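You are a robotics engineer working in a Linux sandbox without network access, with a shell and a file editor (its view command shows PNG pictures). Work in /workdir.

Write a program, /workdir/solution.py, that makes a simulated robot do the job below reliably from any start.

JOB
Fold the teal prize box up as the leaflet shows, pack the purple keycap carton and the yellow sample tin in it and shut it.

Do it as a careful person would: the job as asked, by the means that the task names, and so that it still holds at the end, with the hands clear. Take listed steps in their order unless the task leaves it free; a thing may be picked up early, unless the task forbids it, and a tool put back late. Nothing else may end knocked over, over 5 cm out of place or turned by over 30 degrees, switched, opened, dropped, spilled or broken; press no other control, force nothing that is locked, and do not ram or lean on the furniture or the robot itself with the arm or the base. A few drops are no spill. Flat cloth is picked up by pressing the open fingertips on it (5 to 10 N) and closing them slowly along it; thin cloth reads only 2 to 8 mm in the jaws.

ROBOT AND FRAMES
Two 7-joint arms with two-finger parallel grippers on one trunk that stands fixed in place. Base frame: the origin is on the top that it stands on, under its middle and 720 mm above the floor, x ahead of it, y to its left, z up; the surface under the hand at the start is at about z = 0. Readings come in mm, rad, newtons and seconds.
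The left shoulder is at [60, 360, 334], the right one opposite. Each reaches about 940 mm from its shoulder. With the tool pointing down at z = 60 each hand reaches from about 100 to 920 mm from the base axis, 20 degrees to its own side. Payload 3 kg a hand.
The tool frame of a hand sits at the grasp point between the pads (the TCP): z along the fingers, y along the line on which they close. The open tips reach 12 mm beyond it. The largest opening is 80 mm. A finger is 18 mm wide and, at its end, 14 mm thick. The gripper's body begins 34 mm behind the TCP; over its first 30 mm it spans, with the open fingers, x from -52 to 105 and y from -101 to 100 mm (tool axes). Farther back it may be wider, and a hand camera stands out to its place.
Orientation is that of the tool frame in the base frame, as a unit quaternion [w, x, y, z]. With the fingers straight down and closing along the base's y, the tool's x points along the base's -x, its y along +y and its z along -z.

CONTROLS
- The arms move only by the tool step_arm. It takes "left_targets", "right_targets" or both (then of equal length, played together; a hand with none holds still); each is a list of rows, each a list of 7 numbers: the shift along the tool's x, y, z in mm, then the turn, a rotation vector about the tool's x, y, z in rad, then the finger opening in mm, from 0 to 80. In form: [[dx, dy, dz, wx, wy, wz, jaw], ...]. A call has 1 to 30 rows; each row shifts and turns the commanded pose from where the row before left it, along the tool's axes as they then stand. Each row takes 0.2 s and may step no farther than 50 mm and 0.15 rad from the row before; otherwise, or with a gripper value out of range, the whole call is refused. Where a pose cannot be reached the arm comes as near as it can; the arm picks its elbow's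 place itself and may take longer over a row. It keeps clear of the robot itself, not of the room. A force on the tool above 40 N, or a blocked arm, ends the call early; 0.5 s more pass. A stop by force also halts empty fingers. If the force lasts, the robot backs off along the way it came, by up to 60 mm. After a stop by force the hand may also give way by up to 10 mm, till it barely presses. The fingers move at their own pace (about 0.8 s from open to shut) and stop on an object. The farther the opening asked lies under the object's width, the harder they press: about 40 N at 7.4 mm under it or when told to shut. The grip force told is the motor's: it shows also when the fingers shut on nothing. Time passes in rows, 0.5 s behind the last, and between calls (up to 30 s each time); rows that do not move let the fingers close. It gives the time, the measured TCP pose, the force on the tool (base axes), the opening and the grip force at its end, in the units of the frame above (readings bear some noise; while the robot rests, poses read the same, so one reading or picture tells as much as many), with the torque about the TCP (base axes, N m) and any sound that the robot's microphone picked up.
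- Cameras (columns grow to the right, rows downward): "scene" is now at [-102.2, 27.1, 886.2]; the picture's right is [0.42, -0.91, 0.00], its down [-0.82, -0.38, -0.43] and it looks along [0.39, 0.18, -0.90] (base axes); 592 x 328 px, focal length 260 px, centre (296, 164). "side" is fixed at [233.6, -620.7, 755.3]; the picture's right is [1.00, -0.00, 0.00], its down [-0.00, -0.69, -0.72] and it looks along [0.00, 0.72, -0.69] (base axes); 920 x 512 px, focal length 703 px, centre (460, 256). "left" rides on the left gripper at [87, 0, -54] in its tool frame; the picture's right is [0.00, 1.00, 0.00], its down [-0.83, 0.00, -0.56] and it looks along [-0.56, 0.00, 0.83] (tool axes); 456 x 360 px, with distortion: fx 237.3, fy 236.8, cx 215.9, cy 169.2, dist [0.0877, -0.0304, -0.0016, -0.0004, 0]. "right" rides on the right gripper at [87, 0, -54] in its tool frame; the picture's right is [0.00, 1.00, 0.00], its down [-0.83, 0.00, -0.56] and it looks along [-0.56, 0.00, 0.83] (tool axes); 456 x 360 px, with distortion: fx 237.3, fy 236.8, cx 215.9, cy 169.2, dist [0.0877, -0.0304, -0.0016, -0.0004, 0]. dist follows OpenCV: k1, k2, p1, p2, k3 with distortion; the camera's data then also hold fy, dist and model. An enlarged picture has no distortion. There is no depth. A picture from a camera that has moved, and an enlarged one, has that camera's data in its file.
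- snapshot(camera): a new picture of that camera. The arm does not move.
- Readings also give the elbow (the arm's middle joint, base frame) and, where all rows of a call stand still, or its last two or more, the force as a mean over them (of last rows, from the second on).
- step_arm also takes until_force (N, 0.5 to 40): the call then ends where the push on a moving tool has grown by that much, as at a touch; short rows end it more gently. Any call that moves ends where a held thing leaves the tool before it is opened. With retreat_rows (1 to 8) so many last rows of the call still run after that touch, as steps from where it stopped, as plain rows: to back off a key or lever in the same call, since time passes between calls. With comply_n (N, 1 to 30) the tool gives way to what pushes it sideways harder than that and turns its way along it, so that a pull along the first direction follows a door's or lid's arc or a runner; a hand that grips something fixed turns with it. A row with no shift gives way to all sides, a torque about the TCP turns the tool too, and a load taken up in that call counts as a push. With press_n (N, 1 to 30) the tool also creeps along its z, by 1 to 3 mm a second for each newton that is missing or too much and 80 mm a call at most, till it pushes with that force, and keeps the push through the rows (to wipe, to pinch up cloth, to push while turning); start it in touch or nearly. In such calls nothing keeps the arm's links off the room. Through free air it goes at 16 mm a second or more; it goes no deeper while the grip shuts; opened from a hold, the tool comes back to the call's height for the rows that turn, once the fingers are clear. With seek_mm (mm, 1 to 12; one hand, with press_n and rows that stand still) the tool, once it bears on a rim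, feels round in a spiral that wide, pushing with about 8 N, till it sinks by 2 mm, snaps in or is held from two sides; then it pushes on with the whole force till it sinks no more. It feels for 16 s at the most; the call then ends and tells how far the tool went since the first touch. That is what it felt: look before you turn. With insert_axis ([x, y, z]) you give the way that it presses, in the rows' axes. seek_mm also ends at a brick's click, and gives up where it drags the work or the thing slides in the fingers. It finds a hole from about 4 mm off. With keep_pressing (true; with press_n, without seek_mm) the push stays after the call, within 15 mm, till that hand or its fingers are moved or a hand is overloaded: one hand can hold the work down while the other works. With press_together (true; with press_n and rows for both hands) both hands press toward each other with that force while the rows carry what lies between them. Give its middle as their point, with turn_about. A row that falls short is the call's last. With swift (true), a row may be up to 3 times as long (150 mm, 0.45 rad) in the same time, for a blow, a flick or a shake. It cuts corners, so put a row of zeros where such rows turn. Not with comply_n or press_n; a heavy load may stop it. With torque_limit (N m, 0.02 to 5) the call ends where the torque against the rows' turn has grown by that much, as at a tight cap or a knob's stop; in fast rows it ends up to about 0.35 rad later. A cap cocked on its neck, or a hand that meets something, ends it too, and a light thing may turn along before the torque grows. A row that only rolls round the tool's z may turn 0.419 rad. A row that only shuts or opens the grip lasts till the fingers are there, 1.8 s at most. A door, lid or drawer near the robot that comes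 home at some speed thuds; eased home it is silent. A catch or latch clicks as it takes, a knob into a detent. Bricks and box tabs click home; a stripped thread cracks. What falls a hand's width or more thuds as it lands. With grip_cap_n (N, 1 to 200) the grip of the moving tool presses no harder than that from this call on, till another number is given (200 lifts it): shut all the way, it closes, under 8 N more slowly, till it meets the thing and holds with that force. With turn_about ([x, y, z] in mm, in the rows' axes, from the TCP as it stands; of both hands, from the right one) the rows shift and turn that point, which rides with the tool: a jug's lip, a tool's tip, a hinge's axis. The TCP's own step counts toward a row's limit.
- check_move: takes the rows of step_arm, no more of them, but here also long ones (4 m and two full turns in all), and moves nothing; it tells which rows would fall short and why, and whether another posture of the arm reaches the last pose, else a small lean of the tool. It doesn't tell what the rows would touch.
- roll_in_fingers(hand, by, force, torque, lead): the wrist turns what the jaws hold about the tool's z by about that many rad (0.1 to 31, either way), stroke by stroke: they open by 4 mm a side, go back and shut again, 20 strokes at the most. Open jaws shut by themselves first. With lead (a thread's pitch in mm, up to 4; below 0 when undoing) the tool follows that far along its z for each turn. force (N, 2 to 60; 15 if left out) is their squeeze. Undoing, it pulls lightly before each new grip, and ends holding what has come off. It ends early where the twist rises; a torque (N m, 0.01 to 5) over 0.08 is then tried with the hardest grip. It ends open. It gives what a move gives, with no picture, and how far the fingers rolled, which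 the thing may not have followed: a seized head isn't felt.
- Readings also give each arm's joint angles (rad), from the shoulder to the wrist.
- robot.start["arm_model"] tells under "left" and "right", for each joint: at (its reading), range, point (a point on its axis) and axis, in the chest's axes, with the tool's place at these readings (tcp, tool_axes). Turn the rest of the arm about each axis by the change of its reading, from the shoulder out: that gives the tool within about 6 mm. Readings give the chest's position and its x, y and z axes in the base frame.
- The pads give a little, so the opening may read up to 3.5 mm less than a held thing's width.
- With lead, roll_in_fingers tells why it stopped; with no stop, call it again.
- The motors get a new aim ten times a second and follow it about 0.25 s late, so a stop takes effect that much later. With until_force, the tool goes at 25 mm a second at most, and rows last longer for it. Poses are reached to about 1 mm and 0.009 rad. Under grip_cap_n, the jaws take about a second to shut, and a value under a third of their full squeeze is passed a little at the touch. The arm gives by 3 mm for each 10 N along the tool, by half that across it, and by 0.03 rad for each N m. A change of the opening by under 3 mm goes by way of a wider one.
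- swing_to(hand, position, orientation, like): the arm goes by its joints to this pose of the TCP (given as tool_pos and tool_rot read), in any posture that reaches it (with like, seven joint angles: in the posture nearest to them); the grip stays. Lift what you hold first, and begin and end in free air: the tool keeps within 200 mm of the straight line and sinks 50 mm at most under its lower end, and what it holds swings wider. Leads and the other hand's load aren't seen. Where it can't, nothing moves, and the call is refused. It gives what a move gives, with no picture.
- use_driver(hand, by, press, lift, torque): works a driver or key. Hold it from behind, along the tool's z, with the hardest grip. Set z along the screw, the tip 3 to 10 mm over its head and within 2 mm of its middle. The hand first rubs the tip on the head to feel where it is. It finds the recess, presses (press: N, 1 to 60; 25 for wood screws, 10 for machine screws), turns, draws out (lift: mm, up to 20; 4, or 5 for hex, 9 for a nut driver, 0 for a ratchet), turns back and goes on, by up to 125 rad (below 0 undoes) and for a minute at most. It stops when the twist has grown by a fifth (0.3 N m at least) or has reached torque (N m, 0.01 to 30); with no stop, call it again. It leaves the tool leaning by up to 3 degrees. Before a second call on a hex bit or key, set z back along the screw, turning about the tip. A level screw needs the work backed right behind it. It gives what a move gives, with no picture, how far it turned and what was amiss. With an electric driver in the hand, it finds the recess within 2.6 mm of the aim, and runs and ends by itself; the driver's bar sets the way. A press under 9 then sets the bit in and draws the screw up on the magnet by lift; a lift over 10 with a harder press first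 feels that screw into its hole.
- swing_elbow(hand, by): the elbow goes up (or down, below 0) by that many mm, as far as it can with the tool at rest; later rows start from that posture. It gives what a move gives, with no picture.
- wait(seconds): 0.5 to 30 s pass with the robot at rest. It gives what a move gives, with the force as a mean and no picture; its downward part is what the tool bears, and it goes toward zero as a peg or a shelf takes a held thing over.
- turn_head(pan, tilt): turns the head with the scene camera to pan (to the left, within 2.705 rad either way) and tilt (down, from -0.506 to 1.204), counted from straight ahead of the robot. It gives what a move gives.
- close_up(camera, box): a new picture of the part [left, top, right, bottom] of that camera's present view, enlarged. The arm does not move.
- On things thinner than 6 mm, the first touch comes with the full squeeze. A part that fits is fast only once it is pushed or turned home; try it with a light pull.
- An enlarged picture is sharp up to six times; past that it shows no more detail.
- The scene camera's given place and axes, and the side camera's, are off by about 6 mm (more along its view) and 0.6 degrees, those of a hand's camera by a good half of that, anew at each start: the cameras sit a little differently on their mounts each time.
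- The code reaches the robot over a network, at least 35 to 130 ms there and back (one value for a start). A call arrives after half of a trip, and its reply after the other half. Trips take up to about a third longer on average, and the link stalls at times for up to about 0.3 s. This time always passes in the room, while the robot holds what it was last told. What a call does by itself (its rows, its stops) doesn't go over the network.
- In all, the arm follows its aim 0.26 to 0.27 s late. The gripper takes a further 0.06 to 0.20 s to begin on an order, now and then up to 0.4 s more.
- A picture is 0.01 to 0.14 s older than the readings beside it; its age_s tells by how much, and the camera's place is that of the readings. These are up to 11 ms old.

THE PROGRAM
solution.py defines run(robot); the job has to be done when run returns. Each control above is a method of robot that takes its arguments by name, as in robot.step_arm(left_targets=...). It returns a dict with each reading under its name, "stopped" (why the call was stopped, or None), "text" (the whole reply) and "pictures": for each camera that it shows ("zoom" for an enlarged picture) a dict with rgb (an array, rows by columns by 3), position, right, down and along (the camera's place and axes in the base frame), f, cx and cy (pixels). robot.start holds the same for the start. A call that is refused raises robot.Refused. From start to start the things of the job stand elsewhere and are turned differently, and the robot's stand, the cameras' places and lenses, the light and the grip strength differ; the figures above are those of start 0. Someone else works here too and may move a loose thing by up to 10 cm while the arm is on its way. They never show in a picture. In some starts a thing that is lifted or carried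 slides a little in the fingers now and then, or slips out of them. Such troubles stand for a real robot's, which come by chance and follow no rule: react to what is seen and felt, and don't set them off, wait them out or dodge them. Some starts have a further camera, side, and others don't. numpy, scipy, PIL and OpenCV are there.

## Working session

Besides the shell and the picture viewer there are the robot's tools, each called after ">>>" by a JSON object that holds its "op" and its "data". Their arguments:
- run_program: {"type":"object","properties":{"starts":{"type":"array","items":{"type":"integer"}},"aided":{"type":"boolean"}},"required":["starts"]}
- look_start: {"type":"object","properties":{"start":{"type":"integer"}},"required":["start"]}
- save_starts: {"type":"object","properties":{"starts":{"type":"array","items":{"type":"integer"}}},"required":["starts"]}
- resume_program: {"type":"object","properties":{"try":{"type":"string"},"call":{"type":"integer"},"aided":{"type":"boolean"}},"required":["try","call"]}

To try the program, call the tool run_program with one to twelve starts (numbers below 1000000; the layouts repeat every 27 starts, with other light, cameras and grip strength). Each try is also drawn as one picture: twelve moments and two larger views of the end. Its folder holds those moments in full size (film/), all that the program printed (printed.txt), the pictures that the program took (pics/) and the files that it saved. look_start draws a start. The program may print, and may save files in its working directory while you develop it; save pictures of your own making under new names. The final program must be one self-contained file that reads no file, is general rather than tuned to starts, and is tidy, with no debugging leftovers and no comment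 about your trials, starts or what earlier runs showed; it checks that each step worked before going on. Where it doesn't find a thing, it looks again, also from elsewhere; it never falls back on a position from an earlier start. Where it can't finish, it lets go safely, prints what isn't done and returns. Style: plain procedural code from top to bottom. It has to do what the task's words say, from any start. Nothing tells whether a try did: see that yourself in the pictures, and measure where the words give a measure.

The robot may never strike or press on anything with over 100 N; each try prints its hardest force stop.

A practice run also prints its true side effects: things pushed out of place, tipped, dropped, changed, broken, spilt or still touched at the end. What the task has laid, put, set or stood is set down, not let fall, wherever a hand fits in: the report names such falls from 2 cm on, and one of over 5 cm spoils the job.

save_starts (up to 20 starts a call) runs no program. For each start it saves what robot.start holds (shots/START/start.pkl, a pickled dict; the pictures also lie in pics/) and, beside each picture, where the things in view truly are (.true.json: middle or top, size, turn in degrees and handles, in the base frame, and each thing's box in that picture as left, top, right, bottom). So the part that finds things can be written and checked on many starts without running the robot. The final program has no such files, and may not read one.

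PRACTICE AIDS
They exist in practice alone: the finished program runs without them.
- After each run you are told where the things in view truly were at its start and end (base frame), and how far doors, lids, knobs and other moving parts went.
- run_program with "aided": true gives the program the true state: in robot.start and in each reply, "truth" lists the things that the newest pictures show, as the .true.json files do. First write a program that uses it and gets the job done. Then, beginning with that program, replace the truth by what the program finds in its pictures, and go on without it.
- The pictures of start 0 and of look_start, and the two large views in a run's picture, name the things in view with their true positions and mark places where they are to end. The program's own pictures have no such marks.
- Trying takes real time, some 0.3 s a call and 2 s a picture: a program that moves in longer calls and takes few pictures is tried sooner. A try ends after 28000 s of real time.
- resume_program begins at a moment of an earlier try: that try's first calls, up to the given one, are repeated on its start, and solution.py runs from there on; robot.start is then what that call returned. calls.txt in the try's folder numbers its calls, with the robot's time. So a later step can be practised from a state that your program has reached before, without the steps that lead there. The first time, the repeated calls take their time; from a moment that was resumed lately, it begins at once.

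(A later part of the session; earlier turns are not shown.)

```bash
cd /workdir; tail -75 runs/081_start39/full.txt | cut -c1-200; sed -n 185,233p src/e_steps.py; sed -n 1,20p src/e_steps.py
```

```text
right_joint angles: [0.56, 0.576, 0.822, 2.4, -1.361, 0.194, 0.644]
right_elbow: [215.1, -192.3, 569.0]
right joints allow a turn about the tool's z of: [1.92, -4.189]
chest position: [0.0, -0.1, 333.9]
chest axes: [[1.0, 0.0, 0.0], [0.0, 1.0, 0.0], [0.0, 0.0, 1.0]]
head pan, tilt: [-0.002, 1.199]
stops so far: 1, the hardest at 40 N 

t: 1289.5
left_tool_pos: [248.6, 780.7, 406.3]
left_tool_rot: [-0.004, -0.319, 0.948, -0.003]
left_contact_force: [-0.8, -0.4, -0.6]
left_wrist_torque: [0.0, 0.01, -0.01]
left_opening: 0.1
left_grip_force: 21.1
left_joint angles: [-1.133, -0.302, -0.014, 2.201, -0.005, 1.251, -0.496]
left_elbow: [53.0, 346.9, 657.0]
right_tool_pos: [38.8, 200.9, 137.4]
right_tool_rot: [-0.17, 0.824, -0.523, -0.134]
right_contact_force: [-6.4, -10.6, 1.6]
right_wrist_torque: [-0.24, 0.28, 0.66]
right_opening: 51.3
right_grip_force: 26.8
right_joint angles: [0.695, 0.468, 0.768, 2.313, -1.281, 0.185, 0.562]
right_elbow: [172.5, -190.0, 589.2]
chest position: [0.0, -0.1, 333.9]
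chest axes: [[1.0, 0.0, 0.0], [0.0, 1.0, 0.0], [0.0, 0.0, 1.0]]
head pan, tilt: [-0.002, 1.199]
stops so far: 1, the hardest at 40 N 

t: 1291.1
left_tool_pos: [249.1, 780.5, 406.2]
left_tool_rot: [-0.004, -0.319, 0.948, -0.003]
left_contact_force: [0.5, -0.2, 0.1]
left_wrist_torque: [0.01, -0.02, -0.01]
left_opening: 0.1
left_grip_force: 21.2
left_joint angles: [-1.133, -0.302, -0.014, 2.201, -0.005, 1.25, -0.496]
left_elbow: [53.0, 346.9, 657.0]
right_tool_pos: [142.3, 202.7, 141.6]
right_tool_rot: [-0.181, 0.782, -0.59, -0.091]
right_contact_force: [-0.5, 0.5, 0.2]
right_wrist_torque: [0.03, -0.06, -0.03]
right_opening: 0.0
right_grip_force: 14.6
right_joint angles: [0.588, 0.435, 0.723, 2.3, -1.155, 0.227, 0.459]
right_elbow: [186.4, -210.3, 594.6]
chest position: [0.1, -0.2, 333.9]
chest axes: [[1.0, -0.0001, 0.0], [0.0001, 1.0, 0.0], [0.0, 0.0, 1.0]]
head pan, tilt: [-0.002, 1.199]
stops so far: 1, the hardest at 40 N
stopped (right hand): the held thing left the tool; the commanded pose is now the measured one 

t: 1292.3
left_tool_pos: [248.9, 780.6, 406.1]
left_tool_rot: [-0.004, -0.319, 0.948, -0.003]
left_contact_force: [-0.6, 0.3, 0.3]
left_wrist_torque: [0.0, 0.02, -0.01]
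left_opening: 0.1
left_grip_force: 20.7
left_joint angles: [-1.133, -0.302, -0.014, 2.201, -0.005, 1.25, -0.496]
left_elbow: [53.0, 346.9, 657.0]
right_tool_pos: [39.8, 159.4, 89.3]
right_tool_rot: [-0.105, 0.797, -0.578, -0.139]
right_contact_force: [-0.8, 1.7, -0.5]
right_wrist_torque: [0.01, 0.01, -0.02]
right_opening: 0.0
right_grip_force: 15.1
right_joint angles: [0.578, 0.595, 0.827, 2.365, -1.382, 0.229, 0.705]
right_elbow: [216.0, -187.2, 562.9]
chest position: [0.0, -0.1, 333.9]
chest axes: [[1.0, 0.0, 0.0], [0.0, 1.0, 0.0], [0.0, 0.0, 1.0]]
head pan, tilt: [-0.002, 1.199]
stops so far: 1, the hardest at 40 N 


def on_prize(bottom, facing, lean, shift, skew):
    """Tool pose on a prize whose length lies along v, gripped this far from its middle toward the camera."""
    R = turned(UP, skew) @ tool(facing * V, facing * lean * V)
    return tip_at(bottom + facing * shift * V + GRIP_HEIGHT * UP, R), R


def best_pick(name, holds, least):
    """The best way for a hand to take a prize with one of these holds, if it scores enough."""
    pose = state['prizes'][name]
    tops = np.vstack([CELLS[cells_within(other, PRIZES[each]['size'])] + 24 * UP for each, other in state['prizes'].items()])
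    options = []
    for lean, shift, skew in holds:
        for facing in (1, -1):
            p, R = on_prize(7 * UP, facing, lean, shift, skew)
            if body_gap(placed(pose, p), pose_axes(pose) @ R, tops) > 8:
                options.append({'keys': [(p + 62 * UP, R), (p, R)], 'spot': np.zeros(3), 'hold': (lean, shift, skew),
                                'jaw': 80 if skew else 70, 'cost': abs(lean) / 2.5 + abs(shift) / 6 + abs(skew) / 2})
    update_map(with_prizes=False)
    score, plan = assignments({'worker': options}, pose[None])[0]
    update_map()
    return plan['worker'] if score > least else None


def box_places(name, hold):
    walls = rim_points(state['bends'])
    poses = [on_prize(np.array([PRIZES[name]['across'], 0, 3.]), facing, *hold) for facing in (1, -1)]
    return [{'keys': [(p + 105 * UP, R), (p, R)], 'spot': np.zeros(3)} for p, R in poses
            if not hold[2] and min(body_gap(p + lift * UP, R, walls) for lift in (10, 25, 40)) > 0]


def table_places(name, hold):
    spots = POSES[::2, ::2, ::4].reshape(-1, 3) - state['pose'] * UP
    flat = spots * [1, 1, 0]
    room = np.min([lookup(state['ground'], flat), lookup(state['table'], flat), lookup(state['space'], flat + 150 * UP) - 90,
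                   lookup(signed_distance(cells_under_box()), flat) - 15], 0)
    spots[:, :2] = ((flat - state['pose'] * [1, 1, 0]) @ pose_axes(state['pose']))[:, :2]
    cost = np.linalg.norm((flat - state['prizes'][name])[:, :2], axis=1) / 60 + np.clip(90 - room, 0, None)
    p, R = on_prize(np.zeros(3), 1, *hold)
    return [{'keys': [(placed(spots[i], p + 105 * UP), pose_axes(spots[i]) @ R), (placed(spots[i], p), pose_axes(spots[i]) @ R)],
             'spot': np.zeros(3), 'cost': cost[i] - cost.min()} for i in np.argsort(cost)[:150]]


def put_step(name):
    """Putting a prize into the box. If no grip that suits the box gets at it, it is first put on a free spot of the table."""
    pick = state['held'] or best_pick(name, [hold for hold in HOLDS if box_places(name, hold)], 5) or best_pick(name, HOLDS, -50)
    if not pick:
        raise Trouble('no hand can get at the %s' % name)
    return {'worker': box_places(name, pick['hold']) or table_places(name, pick['hold']), 'hands': (pick['hand'],), 'pick': pick}


# ---------------------------------------------------------------- what each step asks of the two hands

U, V = np.eye(3)[:2]
HOLD_JAW = 76.
LEAN = 20.
LID_JAW = 56.
ROLL_JAW = 58.
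SLIP = 4.
GRIP_HEIGHT = 6.
SPRUNG_LID = {'back wall': 42., 'lid': 40.}
HOLDS = [(lean, shift, skew) for lean in (0, 10, -10, 20, -20, 30, -30, -38, -45) for shift in (0, 14, -14, 26, -26)
         for skew in (0, 13, -13, 26, -26)]
SLANTS = [turned(UP, facing) @ tool(U, lean * U) @ turned(U, roll)
          for facing in range(0, 360, 45) for lean in range(-45, 46, 15) for roll in (0, 18, -18)]


def hovering(p, R, height=None):
    return np.append(p[:2], max(height or HOVER, p[2] + 45)), R
```

View /workdir/runs/081_start39/film.png

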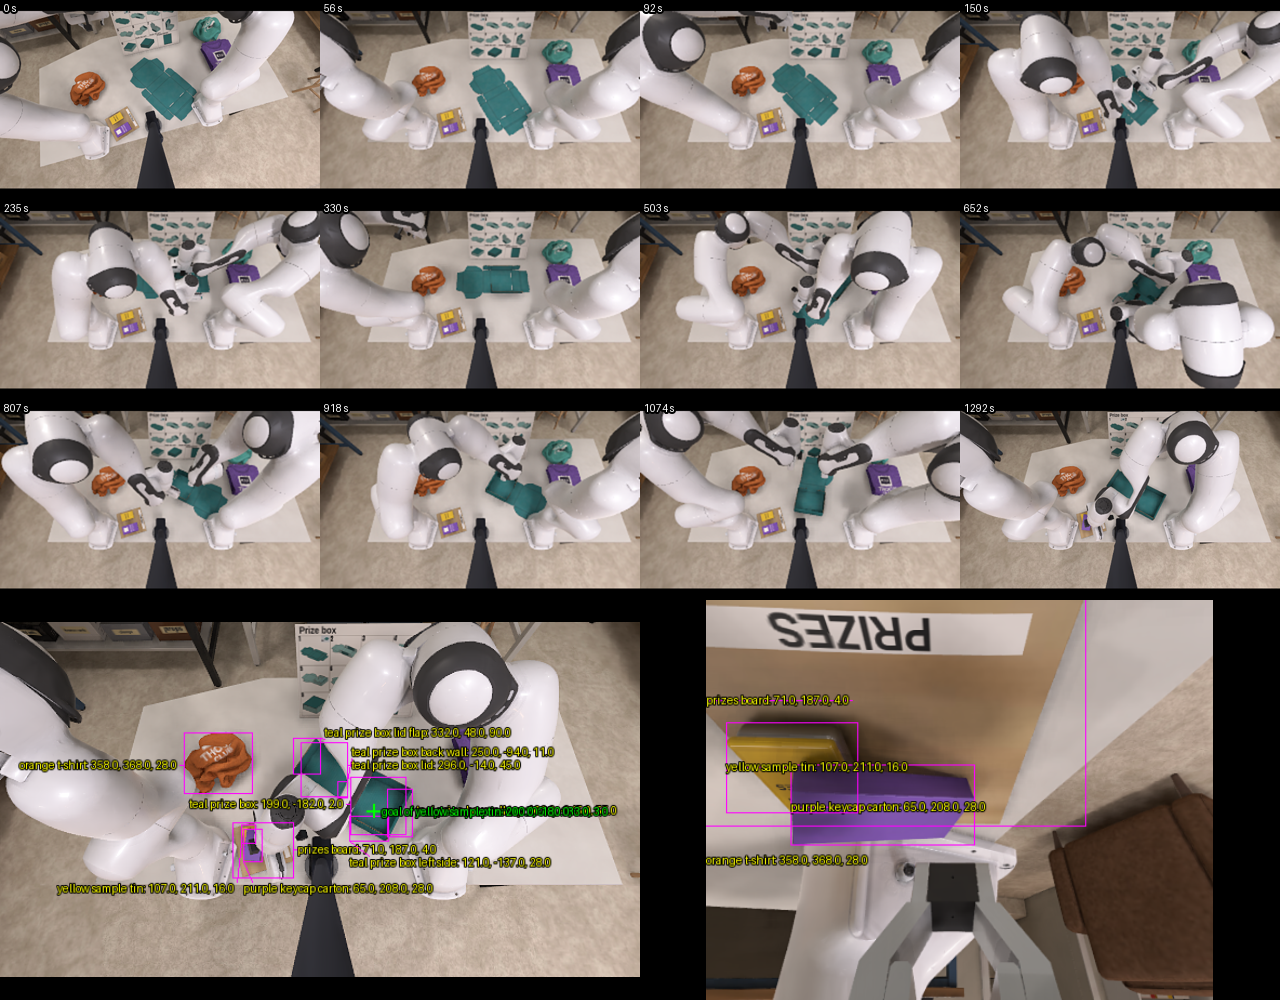

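```bash
cd /workdir; cat src/a_kin.py; sed -n 1,234p src/d3_room.py
```

```text
import re
from collections import Counter
from contextlib import suppress

import cv2
import numpy as np
from scipy import ndimage, sparse
from scipy.sparse import csgraph
from scipy.spatial.transform import Rotation

# Lengths are in mm. Folding angles and leans are in degrees, all other angles in radians.

UP = np.array([0., 0., 1.])
HANDS = ('left', 'right')
OTHER = {'left': 'right', 'right': 'left'}
state = {}


class Trouble(Exception):
    """A step did not work."""


def turned(axis, degrees):
    return Rotation.from_rotvec(np.radians(degrees) * np.asarray(axis, float)).as_matrix()


def wrapped(angle):
    return (angle + np.pi) % (2 * np.pi) - np.pi


# ---------------------------------------------------------------- the arms

MIRROR = {'right': np.array([1., 1., 1.]), 'left': np.array([1., -1., 1.])}
SHOULDER = np.array([60., -360., 334.])
LOW = np.array([-2.862, -1.728, -2.862, 0.105, -2.862, -0.576, -3.648])
HIGH = np.array([2.862, 1.728, 2.862, 3.037, 2.862, 3.124, 2.077])
LINKS = np.array([[0, 0, 0], [0, 0, 0], [82.5, 0, 316], [-82.5, 0, 384], [0, 0, 0], [-88, 0, 107], [0, 0, 100.]])
BALLS = [np.array(link, float) for link in (
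    [(0, -70, 0, 62), (0, -15, 0, 62)],
    [(0, 70, 0, 62), (0, 0, 105, 60), (0, 0, 170, 60)],
    [(0, 0, 230, 60), (40, 25, 280, 56), (82, 55, 316, 56)],
    [(0, -55, 0, 56), (-45, -20, 50, 58), (-82, 0, 105, 58)],
    [(0, 0, -220, 57), (0, 35, -165, 48), (0, 70, -110, 40), (0, 82, -58, 40), (0, 80, 0, 50), (0, 30, 0, 50)],
    [(0, -8, 0, 48), (-45, 0, 0, 48), (-86, 0, -36, 47), (-88, 0, 20, 47)],
    [(0, 0, -38, 48), (0, 0, 5, 46), (0, -72, 38, 35), (0, -28, 38, 35), (0, 28, 38, 35), (0, 72, 38, 35),
     (86, 0, 40, 25), (55, 0, 12, 24), (-35, 0, 38, 23), (0, -20, 82, 20), (0, 20, 82, 20), (0, 0, 100, 14)])]
RADII = np.concatenate([link[:, 3] for link in BALLS])
FIRST_FREE, FIRST_WRIST, FIRST_HAND = 5, 15, 21
WIDE = RADII + 7 * (np.arange(len(RADII)) <= FIRST_HAND)
TIP = 12.2
PAD = np.array([8.6, 14.5])
BODY = np.array([[[-24, -101, -100], [24, 101, -34]], [[-52, -20, -80], [-24, 20, -44]],
                 [[75, -24, -90], [105, 24, -45]], [[24, -20, -110], [75, 20, -70]]], float)


def spin(R, angle, about_z):
    c, s = np.cos(angle)[..., None], np.sin(angle)[..., None]
    x, y, z = R[..., 0], R[..., 1], R[..., 2]
    axes = [c * x + s * y, c * y - s * x, z] if about_z else [c * x - s * z, y, c * z + s * x]
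    return np.stack(np.broadcast_arrays(*axes), -1)


def chain(hand, q):
    """Tool position, tool axes, covering balls and Jacobian at joint angles q."""
    m = MIRROR[hand]
    R = np.broadcast_to(np.eye(3), q.shape[:-1] + (3, 3))
    p = np.broadcast_to(SHOULDER, q.shape[:-1] + (3,))
    pivots, axes, balls = [], [], []
    for i in range(7):
        pivots.append(p)
        axes.append(R[..., 1 if i % 2 else 2])
        R = spin(R, q[..., i], i % 2 == 0)
        balls.append(p[..., None, :] + BALLS[i][:, :3] @ R.swapaxes(-1, -2))
        p = p + R @ LINKS[i]
    axes = np.stack(axes, -2) * m
    lever = (p[..., None, :] - np.stack(pivots, -2)) * m / 1000
    jacobian = np.concatenate([np.cross(axes, lever), axes], -1).swapaxes(-1, -2) * m[1]
    return p * m, R * m * m[:, None], np.concatenate(balls, -2) * m, jacobian


def posture(hand, p, R, twist):
    """Joint angles for a tool pose; twist swings the forearm out of the plane through the shoulder."""
    m = MIRROR[hand]
    R = R * m * m[:, None]
    d = p * m - 207 * R[..., 2] - SHOULDER
    q7 = np.arctan2((d * R[..., 1]).sum(-1), -(d * R[..., 0]).sum(-1)) + twist
    q7 = wrapped(q7 + np.pi / 4) - np.pi / 4
    R6 = spin(R, -q7, True)
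    w = np.einsum('...i,...ij->...j', d + 88 * R6[..., 0], R6)
    bend = ((w * w).sum(-1) - 326.59 ** 2 - 392.76 ** 2) / (2 * 326.59 * 392.76)
    q4 = 0.467 + np.arccos(np.clip(bend, -1, 1))
    wx = 82.5 * np.cos(q4) - 316 * np.sin(q4) - 82.5
    wz = 82.5 * np.sin(q4) + 316 * np.cos(q4) + 384
    q5 = np.arcsin(np.clip(-w[..., 1] / wx, -1, 1))
    q6 = (np.arctan2(np.cos(q5) * wx, wz) - np.arctan2(w[..., 0], w[..., 2]) + 2) % (2 * np.pi) - 2
    R3 = spin(spin(spin(R6, -q6, False), -q5, True), -q4, False)
    both = [np.stack([np.arctan2(s * R3[..., 1, 2], s * R3[..., 0, 2]), s * np.arccos(np.clip(R3[..., 2, 2], -1, 1)),
                      np.arctan2(s * R3[..., 2, 1], -s * R3[..., 2, 0]), q4, q5, q6, q7], -1) for s in (1, -1)]
    wound = [np.abs(q[..., [0, 2]]).max(-1) for q in both]
    q = np.where((wound[0] <= wound[1])[..., None], *both)
    return np.where(((np.abs(bend) < 0.97) & (np.abs(q5) < 1.4))[..., None], q, 9.)


def slack(q):
    """How far the joints are from their ends, as a rough distance at the tool."""
    return 250 * np.minimum(q - LOW, HIGH - q).min(-1)


def follow(hand, q, p, R):
    """Joint angles that the arm takes when it steps from q to a nearby tool pose."""
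    for _ in range(3):
        p0, R0, _, jacobian = chain(hand, q)
        E = R @ R0.swapaxes(-1, -2)
        turn = np.stack([E[..., 2, 1] - E[..., 1, 2], E[..., 0, 2] - E[..., 2, 0], E[..., 1, 0] - E[..., 0, 1]], -1) / 2
        error = np.concatenate([(p - p0) / 1000, turn], -1)[..., None]
        back = jacobian.swapaxes(-1, -2)
        q = q + (back @ np.linalg.solve(jacobian @ back + 1e-4 * np.eye(6), error))[..., 0]
    return q


def tool(camera_side, lean=(0, 0, 0)):
    """Fingers down, camera toward camera_side, wrist leaning toward lean by its length in degrees."""
    x = np.asarray(camera_side, float)
    return turned(np.cross(UP, lean), 1) @ np.column_stack([x, np.cross(-UP, x), -UP])


def tip_corners(R, jaw):
    return np.array([[x * PAD[0], y * (PAD[1] + jaw / 2), TIP] for x in (-1, 1) for y in (-1, 1)]) @ R.T


def tip_at(point, R, jaw=0., toward=None):
    """Tool position that puts the fingertips' lowest part at point, with their middle or their leading edge."""
    corners = tip_corners(R, jaw)
    offset = np.append(corners.mean(0)[:2], corners[:, 2].min())
    if toward is not None:
        offset = offset + toward * ((corners - offset) @ toward).max()
    return point - offset


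# ---------------------------------------------------------------- seeing the room

PRIZES = {'purple keycap carton': {'colour': 'purple', 'size': np.array([50., 95.]), 'across': -32.},
          'yellow sample tin': {'colour': 'yellow', 'size': np.array([48., 78.]), 'across': 34.5}}
DRAWINGS = [(u, w) for w in (236, 151) for u in (-150, -50, 50, 150)] + [(-155, 62), (-27, 60), (127, 56)]
MARGINS = [(u, w) for w in (236, 151) for u in (-205, -100, 0, 100, 205)] + [
    (u, w) for w in (275, 195, 107) for u in (-150, -50, 50, 150)] + [(-95, 60), (45, 60), (80, 60), (185, 56)]


def local_cells(pose):
    """Each cell of the map in the axes of a thing."""
    return np.moveaxis((CELLS - pose * [1, 1, 0]) @ pose_axes(pose), -1, 0)[:2]


def cells_under_box():
    mask = np.zeros(SHAPE[:2], 'u1')
    for name, (R, t) in panel_frames(state['bends']).items():
        corners = placed(state['pose'], PANELS[name]['outline'] @ R.T + t)
        cv2.fillPoly(mask, [np.round((corners - CORNER)[:, 1::-1] / CELL).astype('i4')], 1)
    return mask > 0


def find_leaflet(views):
    """Heights of the leaflet on its stand, which is told by the pattern of its drawings."""
    drawings, margins = (np.array([(u, 0.485 * w - 99, 0.875 * w) for u, w in spots]) for spots in (DRAWINGS, MARGINS))
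    pose = best_match(views, 'pale', drawings, margins, poses_around(np.array([250., 0, 0]), 550, 25, 175, 10))[0]
    drawings, margins = ((points[:, None] + [(0, 0, 0), (16, 0, 0), (-16, 0, 0), (0, 5, 9), (0, -5, -9)]).reshape(-1, 3)
                         for points in (drawings, margins))
    near = [poses_around(pose + placed(pose * UP, shift * U), 25, 5, 10, 2.5) for shift in (-100, -50, 0, 50, 100)]
    pose, score = best_match(views, 'pale', drawings, margins, np.vstack(near))
    state['leaflet'] = pose, score  #D
    u, v = local_cells(pose)
    return np.clip(1.9 * (v + 106), 0, 272) * (np.abs(u) < 218) * (v < 104) * (score > 0.3)


def find_prize(views, name, within):
    """The pose of a prize in a part of the map, or None."""
    colour, half = PRIZES[name]['colour'], PRIZES[name]['size'] / 2
    rim = np.array([(a, b) for a in np.linspace(-1, 1, 5) for b in np.linspace(-1, 1, 9) if max(abs(a), abs(b)) == 1])

    def rings(*gaps):
        return np.array([[*point, 15.5] for gap in gaps for point in rim * (half + gap)])

    spots = CELLS[within & ndimage.binary_dilation((votes(views, colour, CELLS + 15 * UP) > 0).any(0))]
    if len(spots) == 0:
        return None
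    poses = (spots[:, None] + np.outer(np.radians(np.arange(0, 180, 15)), UP)).reshape(-1, 3)
    pose = best_match(views, colour, rings(-7), rings(12, 30), poses, 0.55)[0]
    for reach in (9, 3):
        pose, score = best_match(views, colour, rings(-1, -3, -6), rings(1.5, 4, 7, 10), poses_around(pose, reach, reach / 4, reach, reach / 4), 0.3)
    state['score'] = score  #D
    return pose if score > 0.15 else None


def find_table(views, covered):
    """The table top: the convex shape round the box and the plain grey that goes on from it."""
    plain = ndimage.binary_opening((votes(views, 'plain', CELLS) > 0).any(0), iterations=3)
    parts = ndimage.label(plain | ndimage.binary_dilation(covered, iterations=3))[0]
    top = np.isin(parts, parts[covered]) & plain | ndimage.binary_erosion(covered, iterations=6)
    hull = cv2.convexHull(np.argwhere(top)[:, ::-1].astype('i4'))
    return cv2.fillConvexPoly(np.zeros(SHAPE[:2], 'u1'), hull, 1) > 0


def find_other_things(views, within):
    """Heights of whatever else lies on the table: all the space that no view can see through, if it shows some colour."""
    for view in views:
        box = ndimage.binary_dilation(silhouette(view, state['pose'], state['bends']) & (view['pale'] > 0), iterations=2)
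        view['bare'] = ndimage.binary_opening(view['plain'] > 0, iterations=2) | box
    heights = np.zeros(SHAPE[:2])
    for z in range(0, 100, 10):
        seen = votes(views, 'bare', CELLS + (z + 3) * UP)
        heights[within & (seen.max(0) < 1) & (seen.min(0) < 0) & (heights >= z)] = z + 10
    parts = ndimage.label(ndimage.binary_opening(heights > 0, iterations=2))[0]
    coloured = (parts > 0) & np.isin(parts, parts[(votes(views, 'vivid', CELLS + 10 * UP) > 0).any(0)])
    things = ndimage.binary_fill_holes(ndimage.binary_closing(coloured, iterations=2))
    return ndimage.grey_dilation(np.maximum(ndimage.grey_closing(heights, 7), 10) * things, 3)


def cells_within(pose, size):
    u, v = local_cells(pose)
    return (np.abs(u) < size[0] / 2) & (np.abs(v) < size[1] / 2)


def update_map(with_prizes=True):
    heights = state['heights'].copy()
    if with_prizes:
        heights[cells_within(state['board'], (166, 166))] = 8
        for name, pose in state['prizes'].items():
            heights[cells_within(pose, PRIZES[name]['size'] + 8)] = 25
    map_room(heights, state['table top'])


# ---------------------------------------------------------------- looking

TOUR = np.array([[0.1, -0.8, 0., 2.45, 0., 1.5, -1.47], [0.45, -0.2, 0., 2., 0., 1.35, -2.75], [-0.8, -0.23, 0., 2., 0., 1.35, -3.3]])


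def picture(camera):
    return view_of(camera, state['robot'].snapshot(camera=camera))


def close_up(points):
    """An enlarged picture of these points from the head."""
    pixels = project(state['overview'], points)[0]
    size = np.array(state['overview']['clear'].shape[::-1])
    low = np.clip(pixels.min(0) - 14, 0, size - 60)
    return view_of('scene', state['robot'].close_up(camera='scene', box=[*low.tolist(), *np.clip(pixels.max(0) + 14, low + 60, size).tolist()]))


def tour(variant):
    """Pictures of the table from the head and from high postures of the free hands. Each variant looks from elsewhere."""
    views = []
    park()
    for pan in (0.5 * variant, -0.5 * variant, 0.) if variant else (0.,):
        note(state['robot'].turn_head(pan=pan, tilt=1.2))
        views.append(picture('scene'))
    state['overview'] = views[-1]
    for hand in free_hands():
        for q in TOUR + variant * np.array([-0.12, 0, 0, 0, 0, 0, 0.9]):
            travel({hand: q})
            views.append(picture(hand))
        park()
    return views


def survey():
    """Find the box, the prizes, the table and what else is on it, and learn how the cameras sit on their mounts."""
    map_room(270. * (CELLS[..., 0] > 380), np.ones(SHAPE[:2], bool))
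    for hand in HANDS:
        rise(hand, 400)
    views = []
    for variant in range(3):
        views += tour(variant)
        if make_out_room(views):
            return update_map()
    raise Trouble('the box or a prize is not to be found')


def make_out_room(views):
    balance_whites(views)
    state['heights'] = find_leaflet(views)
    for view in views:
        hide_tall_things(view)
    fit = max((fit_box(views, search_box(views, {}, poses), {}, 30, True) for poses in np.split(POSES[::2, ::2], 4, 2)),
              key=lambda fit: fit['share'])
    if fit['share'] < 0.75:
        return False
    state['pose'], state['mounts'] = fit['pose'], fit['mounts']
    views = [mounted(view, fit['mounts']) for view in views]
    state['prizes'] = {name: find_prize(views, name, np.ones(SHAPE[:2], bool)) for name in PRIZES}
    if any(pose is None for pose in state['prizes'].values()):
        return False
    carton, tin = state['prizes'].values()
    state['board'] = np.append((carton + tin)[:2] / 2, np.arctan2(*(tin - carton)[1::-1]))
    state['board'] += placed(state['board'] * UP, -12 * V)
    state['table top'] = find_table(views, cells_under_box())
    others = find_other_things(views, state['table top'] & ~cells_within(state['board'], (190, 190)))
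    state['heights'] = np.maximum(state['heights'], others)
    return True


def take_pose(pose, trust):
    """Take a newly seen pose of the box. If it is near the known one, both count."""
    change = np.append((pose - state['pose'])[:2], wrapped(pose[2] - state['pose'][2]))
    state['pose'] = state['pose'] + change * (trust if pose_distance(pose, state['pose']) < 9 else 1)


def fit_outcome(views, pose, bends, outcomes):
    """Fit the box to the views with the best of these changes to its folding angles. The raised lid may have sunk a little."""
    for doubt in (20, 8, 8):
        outcome = best_outcome(views, pose, bends, outcomes)
        fit = fit_box(views, pose, bends | outcome, doubt)
        pose = fit['pose']
        if bends.get('back wall') and 'back wall' not in outcome:
            bends = bends | {'back wall': (bends['back wall'] + fit['bends']['back wall']) / 2}
    trace_look('park', fit, views, outcome)  #D
    return dict(fit, bends=bends | outcome)


def fit_any_change(views, outcomes, reach, swing):
    """Fit the box with one of these outcomes. If the outline does not fit well, it has moved, or another crease was bent."""
    fit = fit_outcome(views, state['pose'], state['bends'], outcomes)
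    if fit['share'] < 0.8:
        pose = search_box(views, state['bends'] | outcomes[0], poses_around(state['pose'], reach, 20, swing, 10))
        fit = max(fit, fit_outcome(views, pose, state['bends'], outcomes), key=lambda fit: fit['share'])
    if not 0.3 < fit['share'] < 0.8:
        return fit
    loose = [name for name in PANELS if name != 'floor' and not (name in LOCKED and fit['bends'].get('wall top') == 90)]
    changes = [{name: angle} for name in loose for angle in np.arange(-49. if 'ear' in name else 0., 100, 7)]
    other = fit_outcome(views, fit['pose'], fit['bends'], [{}, *changes])
    return max(fit, dict(other, share=other['share'] - 0.12), key=lambda fit: fit['share'])


def see_box(outcomes=({},), views=(), in_doubt=False):
    """Get the arms out of the way and find the box again, and which of these sets of folding angles it has come to.

    The worse the outline fits, the farther the box seems to have moved, and the less of a fold is seen, the more views are taken.
    """
    park()
    views = [close_up(placed(state['pose'], np.vstack([rim_points(state['bends'] | outcome) for outcome in ({}, outcomes[0])]))), *views]
    for attempt, enough in enumerate((0.75, 0.75, 0.65, 0.55)):
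        if attempt:
            views = views + (tour(attempt - 2) if attempt > 1 else [picture('scene')])
        fit = fit_any_change(views, outcomes, 140 if attempt else 60, 20 + 50 * attempt)
        fits = fit['share'] > enough - 0.12 * (pose_distance(fit['pose'], state['pose']) < 8) and fit['length'] > 300
        if fits and (attempt > 1 or not in_doubt and is_shown(views, fit)):
            take_pose(fit['pose'], 0.65)
            state['bends'] = fit['bends']
            return views
        if attempt == 0 and fit['share'] < 0.5:
            views = views[:1]
    raise Trouble('the box is not to be found')


def check_box(hands):
    """Look at the box once more from the hands above it."""
    views = [picture(hand) for hand in hands]
    fit = fit_box(views, state['pose'], state['bends'], 10)
    trace_look('hover', fit, views)  #D
    if fit['length'] > 100 and fit['share'] < 0.45 or pose_distance(fit['pose'], state['pose']) > 20:
        raise Trouble('the box is not where it was')
    take_pose(fit['pose'], 0.5 if fit['length'] > 600 else 0.25)


def see_prize(name, views):
    """Find a prize again, in these views or else from farther round."""
    for attempt in range(4):
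        pose = find_prize(views, name, state['table top'])
        if pose is not None:
            return pose
        views = views + (tour(attempt - 1) if attempt else [picture('scene')])
    raise Trouble('the %s is not to be found' % name)
```

```bash
cd /workdir; for s in 62 27; do echo == $s; grep -n "PRINT" runs/081_start$s/log.txt; done; grep -n -B14 -A6 "PRINT front wall" runs/081_start62/log.txt | cut -c1-260;  grep -n -B12 -A12 "PRINT yellow" runs/081_start27/log.txt | cut -c1-220
```

```text
== 62
400:PRINT front wall: the left hand was stopped, fell short or lost its hold
937:PRINT The box is folded, packed and shut.
== 27
668:PRINT yellow sample tin: the left hand felt nothing where it should have
785:PRINT The box is folded, packed and shut.
386-LOOK 25 hover pic 57 share 0.95 len 924 moved [ 1.   2.6 -0.3] err [ 0.2  3.3 -0.1] 
387-  t728 r [   1.1 -124.7   41.7] e [ 1.1 -1.8  0.1] F [-0.3 -0.3 -0.3] j 10.2  
388-  t729 r [  -1.5 -121.    21.6] e [-1.5  1.9 -0. ] F [-0.7 -1.  -0.6] j 10.2  
389-  t732 r [  -0.9 -121.4   18. ] e [0. 0. 0.] F [-0.4 -0.5  1.1] j 10.2 STOP row 8 (right hand): the force on the tool changed by as muc 
390-  t734 r [  -0.8 -121.4   17.3] e [-0.8  1.5  0. ] F [-2.2  3.6 26.7] j 10.2  
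391-  t734 l [89.3 61.4 66.4] e [-0.2 -1.4  0.5] F [ 0.3 -0.2 -1.4] j 44.5  
392-  t736 l [89.9 46.4 47. ] e [ 0.4 -1.6  0. ] F [-0.7 -0.5 -0.2] j 44.5  
393-  t738 l [89.7 46.3 47.3] e [ 0.2 -1.7  0.3] F [-1.6 -0.4  1.4] j 2.5  
394-    > pinched IW=1 LBE=83 LFE=83 LS=77 RBE=84 RFE=84 RS=90 WT=1 @[[281, -261, 2], 30, 0] 
395-  t743 l [ 90.  -32.2 126.2] e [0. 0. 0.] F [0.4 4.6 2.4] j 2.5  ['left hand out of reach, approached as far as the arm can: row 20 (row 20: the arm would meet the other arm; short by 4.0 mm and 0.']
396-  t746 l [90.1 15.9 95.5] e [ 0.6 -1.8  0.8] F [-2.2 -1.5  0.5] j 2.5  
397-  t747 r [  -0.6 -120.8   98.3] e [-0.6  2.2 -6.7] F [-0.9  0.7  0.2] j 10.2  
398-  t748 r [  -0.8 -123.5  104.9] e [-0.8 -0.6 -0.1] F [-0.2  0.9 -0.7] j 10.2  
399-  t750 l [90.5 46.7 47.5] e [ 1.  -1.3  0.5] F [0.6 0.5 2.8] j 2.5  
400:PRINT front wall: the left hand was stopped, fell short or lost its hold
401-  t752 l [90.5 46.9 45.4] e [-0.   0.1 -2.1] F [ 0.4 -0.   0.7] j 43.5  
402-  t753 l [ 89.8  47.3 104. ] e [-0.7  0.5 -1. ] F [-1.2 -0.  -0.1] j 43.5  
403-  t755 r [  -0.7 -123.5  104.9] e [ 0.1 -0.1  0. ] F [-0.5 -0.6 -0.3] j 44.0  
404-  t758 r swing dq 0.02 e [-0.3 -0.2  0.1] 
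405-  t760 r swing dq 0.03 e [-0.4 -0.2  0.3] 
406-  t762 l swing dq 0.08 e [0.3 0.3 0.5] 
656-PLAN yellow sample tin 21 t 1162.7 [398.3 260.7 120.1] {'worker': ('left', array([0., 0., 0.]), array([0., 1., 0.]), array([ 0.,  0., -1.]))}
657-  t1167 l swing dq 0.19 e [-0.5  0.5  0. ] 
658-  t1169 l swing dq 0.02 e [-0.2  0.5  0.4] 
659-  t1171 l [-222.3   31.1   87.7] e [ 0.6 -0.1  0.5] F [0.3 0.5 0.9] j 69.5  
660-PRIZE 44 yellow sample tin score 0.59 err [-0.8 -0.5 -1.2]
661-  t1173 l [-223.8   33.7   60.7] e [ 0.8 -0.3  0.5] F [1.2 0.  0.1] j 69.5  
662-  t1174 l [-223.6   33.8   39.6] e [ 1.1 -0.2 -0.6] F [-0.5  0.2  0.3] j 69.5  
663-  t1176 l [-224.1   33.2   36.3] e [0. 0. 0.] F [0.1 0.  0.1] j 69.5 STOP row 7 (left hand): the force on the tool changed by as much 
664-  t1177 l [-224.1   31.8   66. ] e [ 0.5 -2.2  0.8] F [ 0.2 -0.2  0.2] j 69.5  
665-  t1179 l [-224.4   32.1   65.4] e [ 0.2 -1.9  1.2] F [-0.2  0.8  0.4] j 0.0  
666-  t1180 l [-223.9   32.8   44.8] e [ 0.8 -1.1  0.6] F [-0.7  0.3  0.8] j 0.0  
667-  t1186 l [-224.8   33.2   22. ] e [-0.1 -0.7 -0.2] F [-0.2  0.4 -0.2] j 0.0  
668:PRINT yellow sample tin: the left hand felt nothing where it should have
669-  t1188 l [-225.1   33.8  153.4] e [-0.3  0.5 -0.2] F [-0.6  0.5  0.3] j 0.0  
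670-  t1189 r [-827.2  651.4  406. ] e [ 0.  -0.1  0. ] F [ 0.5 -0.2  0.5] j 43.6  
671-  t1192 l swing dq 0.19 e [-0.3  0.9  0.2] 
672-  t1194 l swing dq 0.03 e [-0.2  0.2 -0.1] 
673-LOOK 45 park pic 88 share 0.94 len 2520 moved [0.7 0.5 0.1] err [ 0.6 -1.   0.1] 
674-PLAN yellow sample tin 21 t 1194.2 [397.8 260.9 120.1] {'worker': ('left', array([0., 0., 0.]), array([ 0., -1.,  0.]), array([ 0.,  0., -1.]))}
675-  t1198 l swing dq 0.11 e [-0.  -0.6  0.2] 
676-  t1200 l swing dq 0.02 e [-0.2 -0.  -0.3] 
677-  t1202 l [-229.4  100.2   87.1] e [-0.   0.1 -0.1] F [ 0.4 -0.3 -1. ] j 70.5  
678-PRIZE 46 yellow sample tin score 0.58 err [-0.5 -6.2 -1.2]
679-  t1203 l [-237.2   99.    59.4] e [-1.1 -1.6 -0.8] F [ 0.6  0.6 -0.1] j 70.5  
680-  t1204 l [-234.8  101.2   41.3] e [1.2 0.6 1.1] F [-0.7  1.   0.2] j 70.5  
```

```bash
cd /workdir; for s in 27 28 33 39 62 64; do echo == $s; grep -E "> (nudged|rolled|smoothed|clear|pressed [-0-9])" runs/081_start$s/log.txt | cut -c1-170; grep -c FORCE40 runs/081_start$s/log.txt; grep "passed its limit" runs/081_start$s/log.txt | cut -c1-140; tail -1 runs/081_start$s/calls.txt; done
```

```text
== 27
    > nudged FW=16 IW=0 LBE=84 LFE=83 LS=90 RBE=85 RFE=78 RS=89 WT=1 @[[378, 220, 2], 110, 0] 
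    > rolled FW=89 IW=110 LBE=84 LFE=90 LS=89 RBE=84 RFE=89 RS=86 WT=39 @[[378, 223, 1], 110, 0] 
    > smoothed FW=91 IW=91 LBE=84 LFE=91 LS=90 RBE=84 RFE=91 RS=89 WT=89 @[[377, 222, 1], 111, 0] 
    > pressed -6.8 BW=88 FW=90 IW=94 LBE=90 LFE=90 LLW=94 LS=90 L=95 LF=84 RBE=90 RFE=90 RLW=94 RS=89 WT=87 @[[260, 377, 2], -171, 0] 
    > clear BW=88 FW=90 IW=94 LBE=90 LFE=90 LLW=94 LS=90 L=95 LF=84 RBE=90 RFE=90 RLW=94 RS=89 WT=87 @[[260, 377, 2], -171, 0] 
0
  t265 l [ 72.6 -37.4  45.2] e [0. 0. 0.] F [ 0.4 -0.3  0. ] j 5.6 STOP row 23 (right hand): the force on the tool passed its limit 
  t808 r [ -0.  331.7  12.4] e [0. 0. 0.] F [-14.6  13.3  46. ] j 14.3 STOP row 3 (right hand): the force on the tool passed its limit  
698 1362.1 s close_up
== 28
    > nudged FW=18 IW=1 LBE=85 LFE=84 LS=90 RBE=82 RFE=82 RS=90 WT=1 @[[341, 181, 2], 180, 0] 
    > rolled FW=90 IW=57 LBE=85 LFE=90 LS=90 RBE=82 RFE=90 RS=90 WT=98 @[[343, 180, 2], 179, 0] 
    > smoothed FW=91 IW=89 LBE=85 LFE=91 LS=89 RBE=82 RFE=91 RS=90 WT=90 @[[343, 180, 1], 179, 0] 
    > pressed -6.7 BW=88 FW=90 IW=97 LBE=90 LFE=90 LLW=96 LS=90 L=95 LF=84 RBE=90 RFE=90 RLW=94 RS=89 WT=83 @[[362, 236, 2], -180, 0] 
    > clear BW=88 FW=90 IW=97 LBE=90 LFE=90 LLW=96 LS=90 L=95 LF=84 RBE=90 RFE=90 RLW=94 RS=89 WT=83 @[[362, 236, 2], -180, 0] 
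0
789 1450.1 s close_up
== 33
    > nudged FW=19 IW=1 LBE=84 LFE=85 LS=90 RBE=84 RFE=82 RS=90 WT=1 @[[300, 160, 2], 139, 0] 
    > rolled FW=89 IW=55 LBE=84 LFE=90 LS=90 RBE=84 RFE=90 RS=90 WT=97 @[[300, 160, 2], 139, 0] 
    > smoothed FW=91 IW=90 LBE=84 LFE=91 LS=89 RBE=84 RFE=91 RS=90 WT=90 @[[299, 159, 1], 138, 0] 
    > pressed -7.0 BW=88 FW=90 IW=90 LBE=90 LFE=90 LLW=94 LS=90 L=95 LF=84 RBE=90 RFE=90 RLW=94 RS=89 WT=90 @[[261, 378, 2], -170, 0] 
    > clear BW=88 FW=90 IW=90 LBE=90 LFE=90 LLW=94 LS=90 L=95 LF=84 RBE=90 RFE=90 RLW=94 RS=89 WT=90 @[[261, 378, 2], -170, 0] 
0
670 1236.6 s close_up
== 39
    > nudged FW=17 IW=1 LBE=83 LFE=82 LS=90 RBE=85 RFE=84 RS=89 WT=1 @[[319, -143, 2], 151, 0] 
    > rolled FW=90 IW=59 LBE=83 LFE=90 LS=90 RBE=85 RFE=91 RS=90 WT=98 @[[318, -144, 2], 152, 0] 
    > smoothed FW=91 IW=89 LBE=83 LFE=91 LS=90 RBE=85 RFE=90 RS=89 WT=90 @[[321, -144, 1], 151, 0] 
0
  t78 l [ 95.8 207.1  15.4] e [0. 0. 0.] F [-0.3 -0.7  1. ] j 76.1 STOP row 5 (left hand): the force on the tool passed its limit a 
649 1292.3 s swing_to
== 62
    > nudged FW=19 IW=1 LBE=83 LFE=83 LS=90 RBE=84 RFE=84 RS=89 WT=1 @[[320, -184, 2], 10, 0] 
    > rolled FW=90 IW=56 LBE=83 LFE=90 LS=90 RBE=84 RFE=90 RS=90 WT=98 @[[321, -183, 2], 11, 0] 
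    > smoothed FW=91 IW=109 LBE=82 LFE=91 LS=90 RBE=84 RFE=91 RS=88 WT=69 @[[321, -183, 1], 11, 0] 
    > smoothed FW=91 IW=90 LBE=82 LFE=91 LS=90 RBE=84 RFE=90 RS=89 WT=89 @[[321, -182, 1], 12, 0] 
    > pressed -6.9 BW=88 FW=90 IW=93 LBE=90 LFE=90 LLW=93 LS=90 L=95 LF=84 RBE=90 RFE=90 RLW=96 RS=89 WT=88 @[[339, -80, 2], -170, 0] 
    > clear BW=88 FW=90 IW=93 LBE=90 LFE=90 LLW=93 LS=90 L=95 LF=84 RBE=90 RFE=90 RLW=96 RS=89 WT=88 @[[339, -79, 2], -170, 0] 
0
848 1611.6 s close_up
== 64
    > nudged FW=20 LBE=84 LFE=84 LS=89 RBE=84 RFE=84 RS=89 WT=1 @[[320, -180, 2], -170, 0] 
    > rolled FW=89 IW=60 LBE=84 LFE=90 LS=90 RBE=84 RFE=90 RS=90 WT=97 @[[320, -183, 2], -168, 0] 
    > smoothed FW=90 IW=104 LBE=84 LFE=91 LS=90 RBE=84 RFE=91 RS=88 WT=70 @[[322, -180, 1], -169, 0] 
    > smoothed FW=91 IW=90 LBE=84 LFE=91 LS=90 RBE=84 RFE=90 RS=89 WT=89 @[[321, -182, 1], -169, 0] 
    > pressed -6.7 BW=88 FW=90 IW=91 LBE=90 LFE=90 LLW=94 LS=89 L=95 LF=84 RBE=90 RFE=90 RLW=94 RS=89 WT=90 @[[381, -277, 2], 0, 0] 
    > clear BW=88 FW=90 IW=91 LBE=90 LFE=90 LLW=94 LS=89 L=95 LF=84 RBE=90 RFE=90 RLW=94 RS=89 WT=90 @[[381, -278, 2], 0, 0] 
0
807 1524.4 s close_up
```

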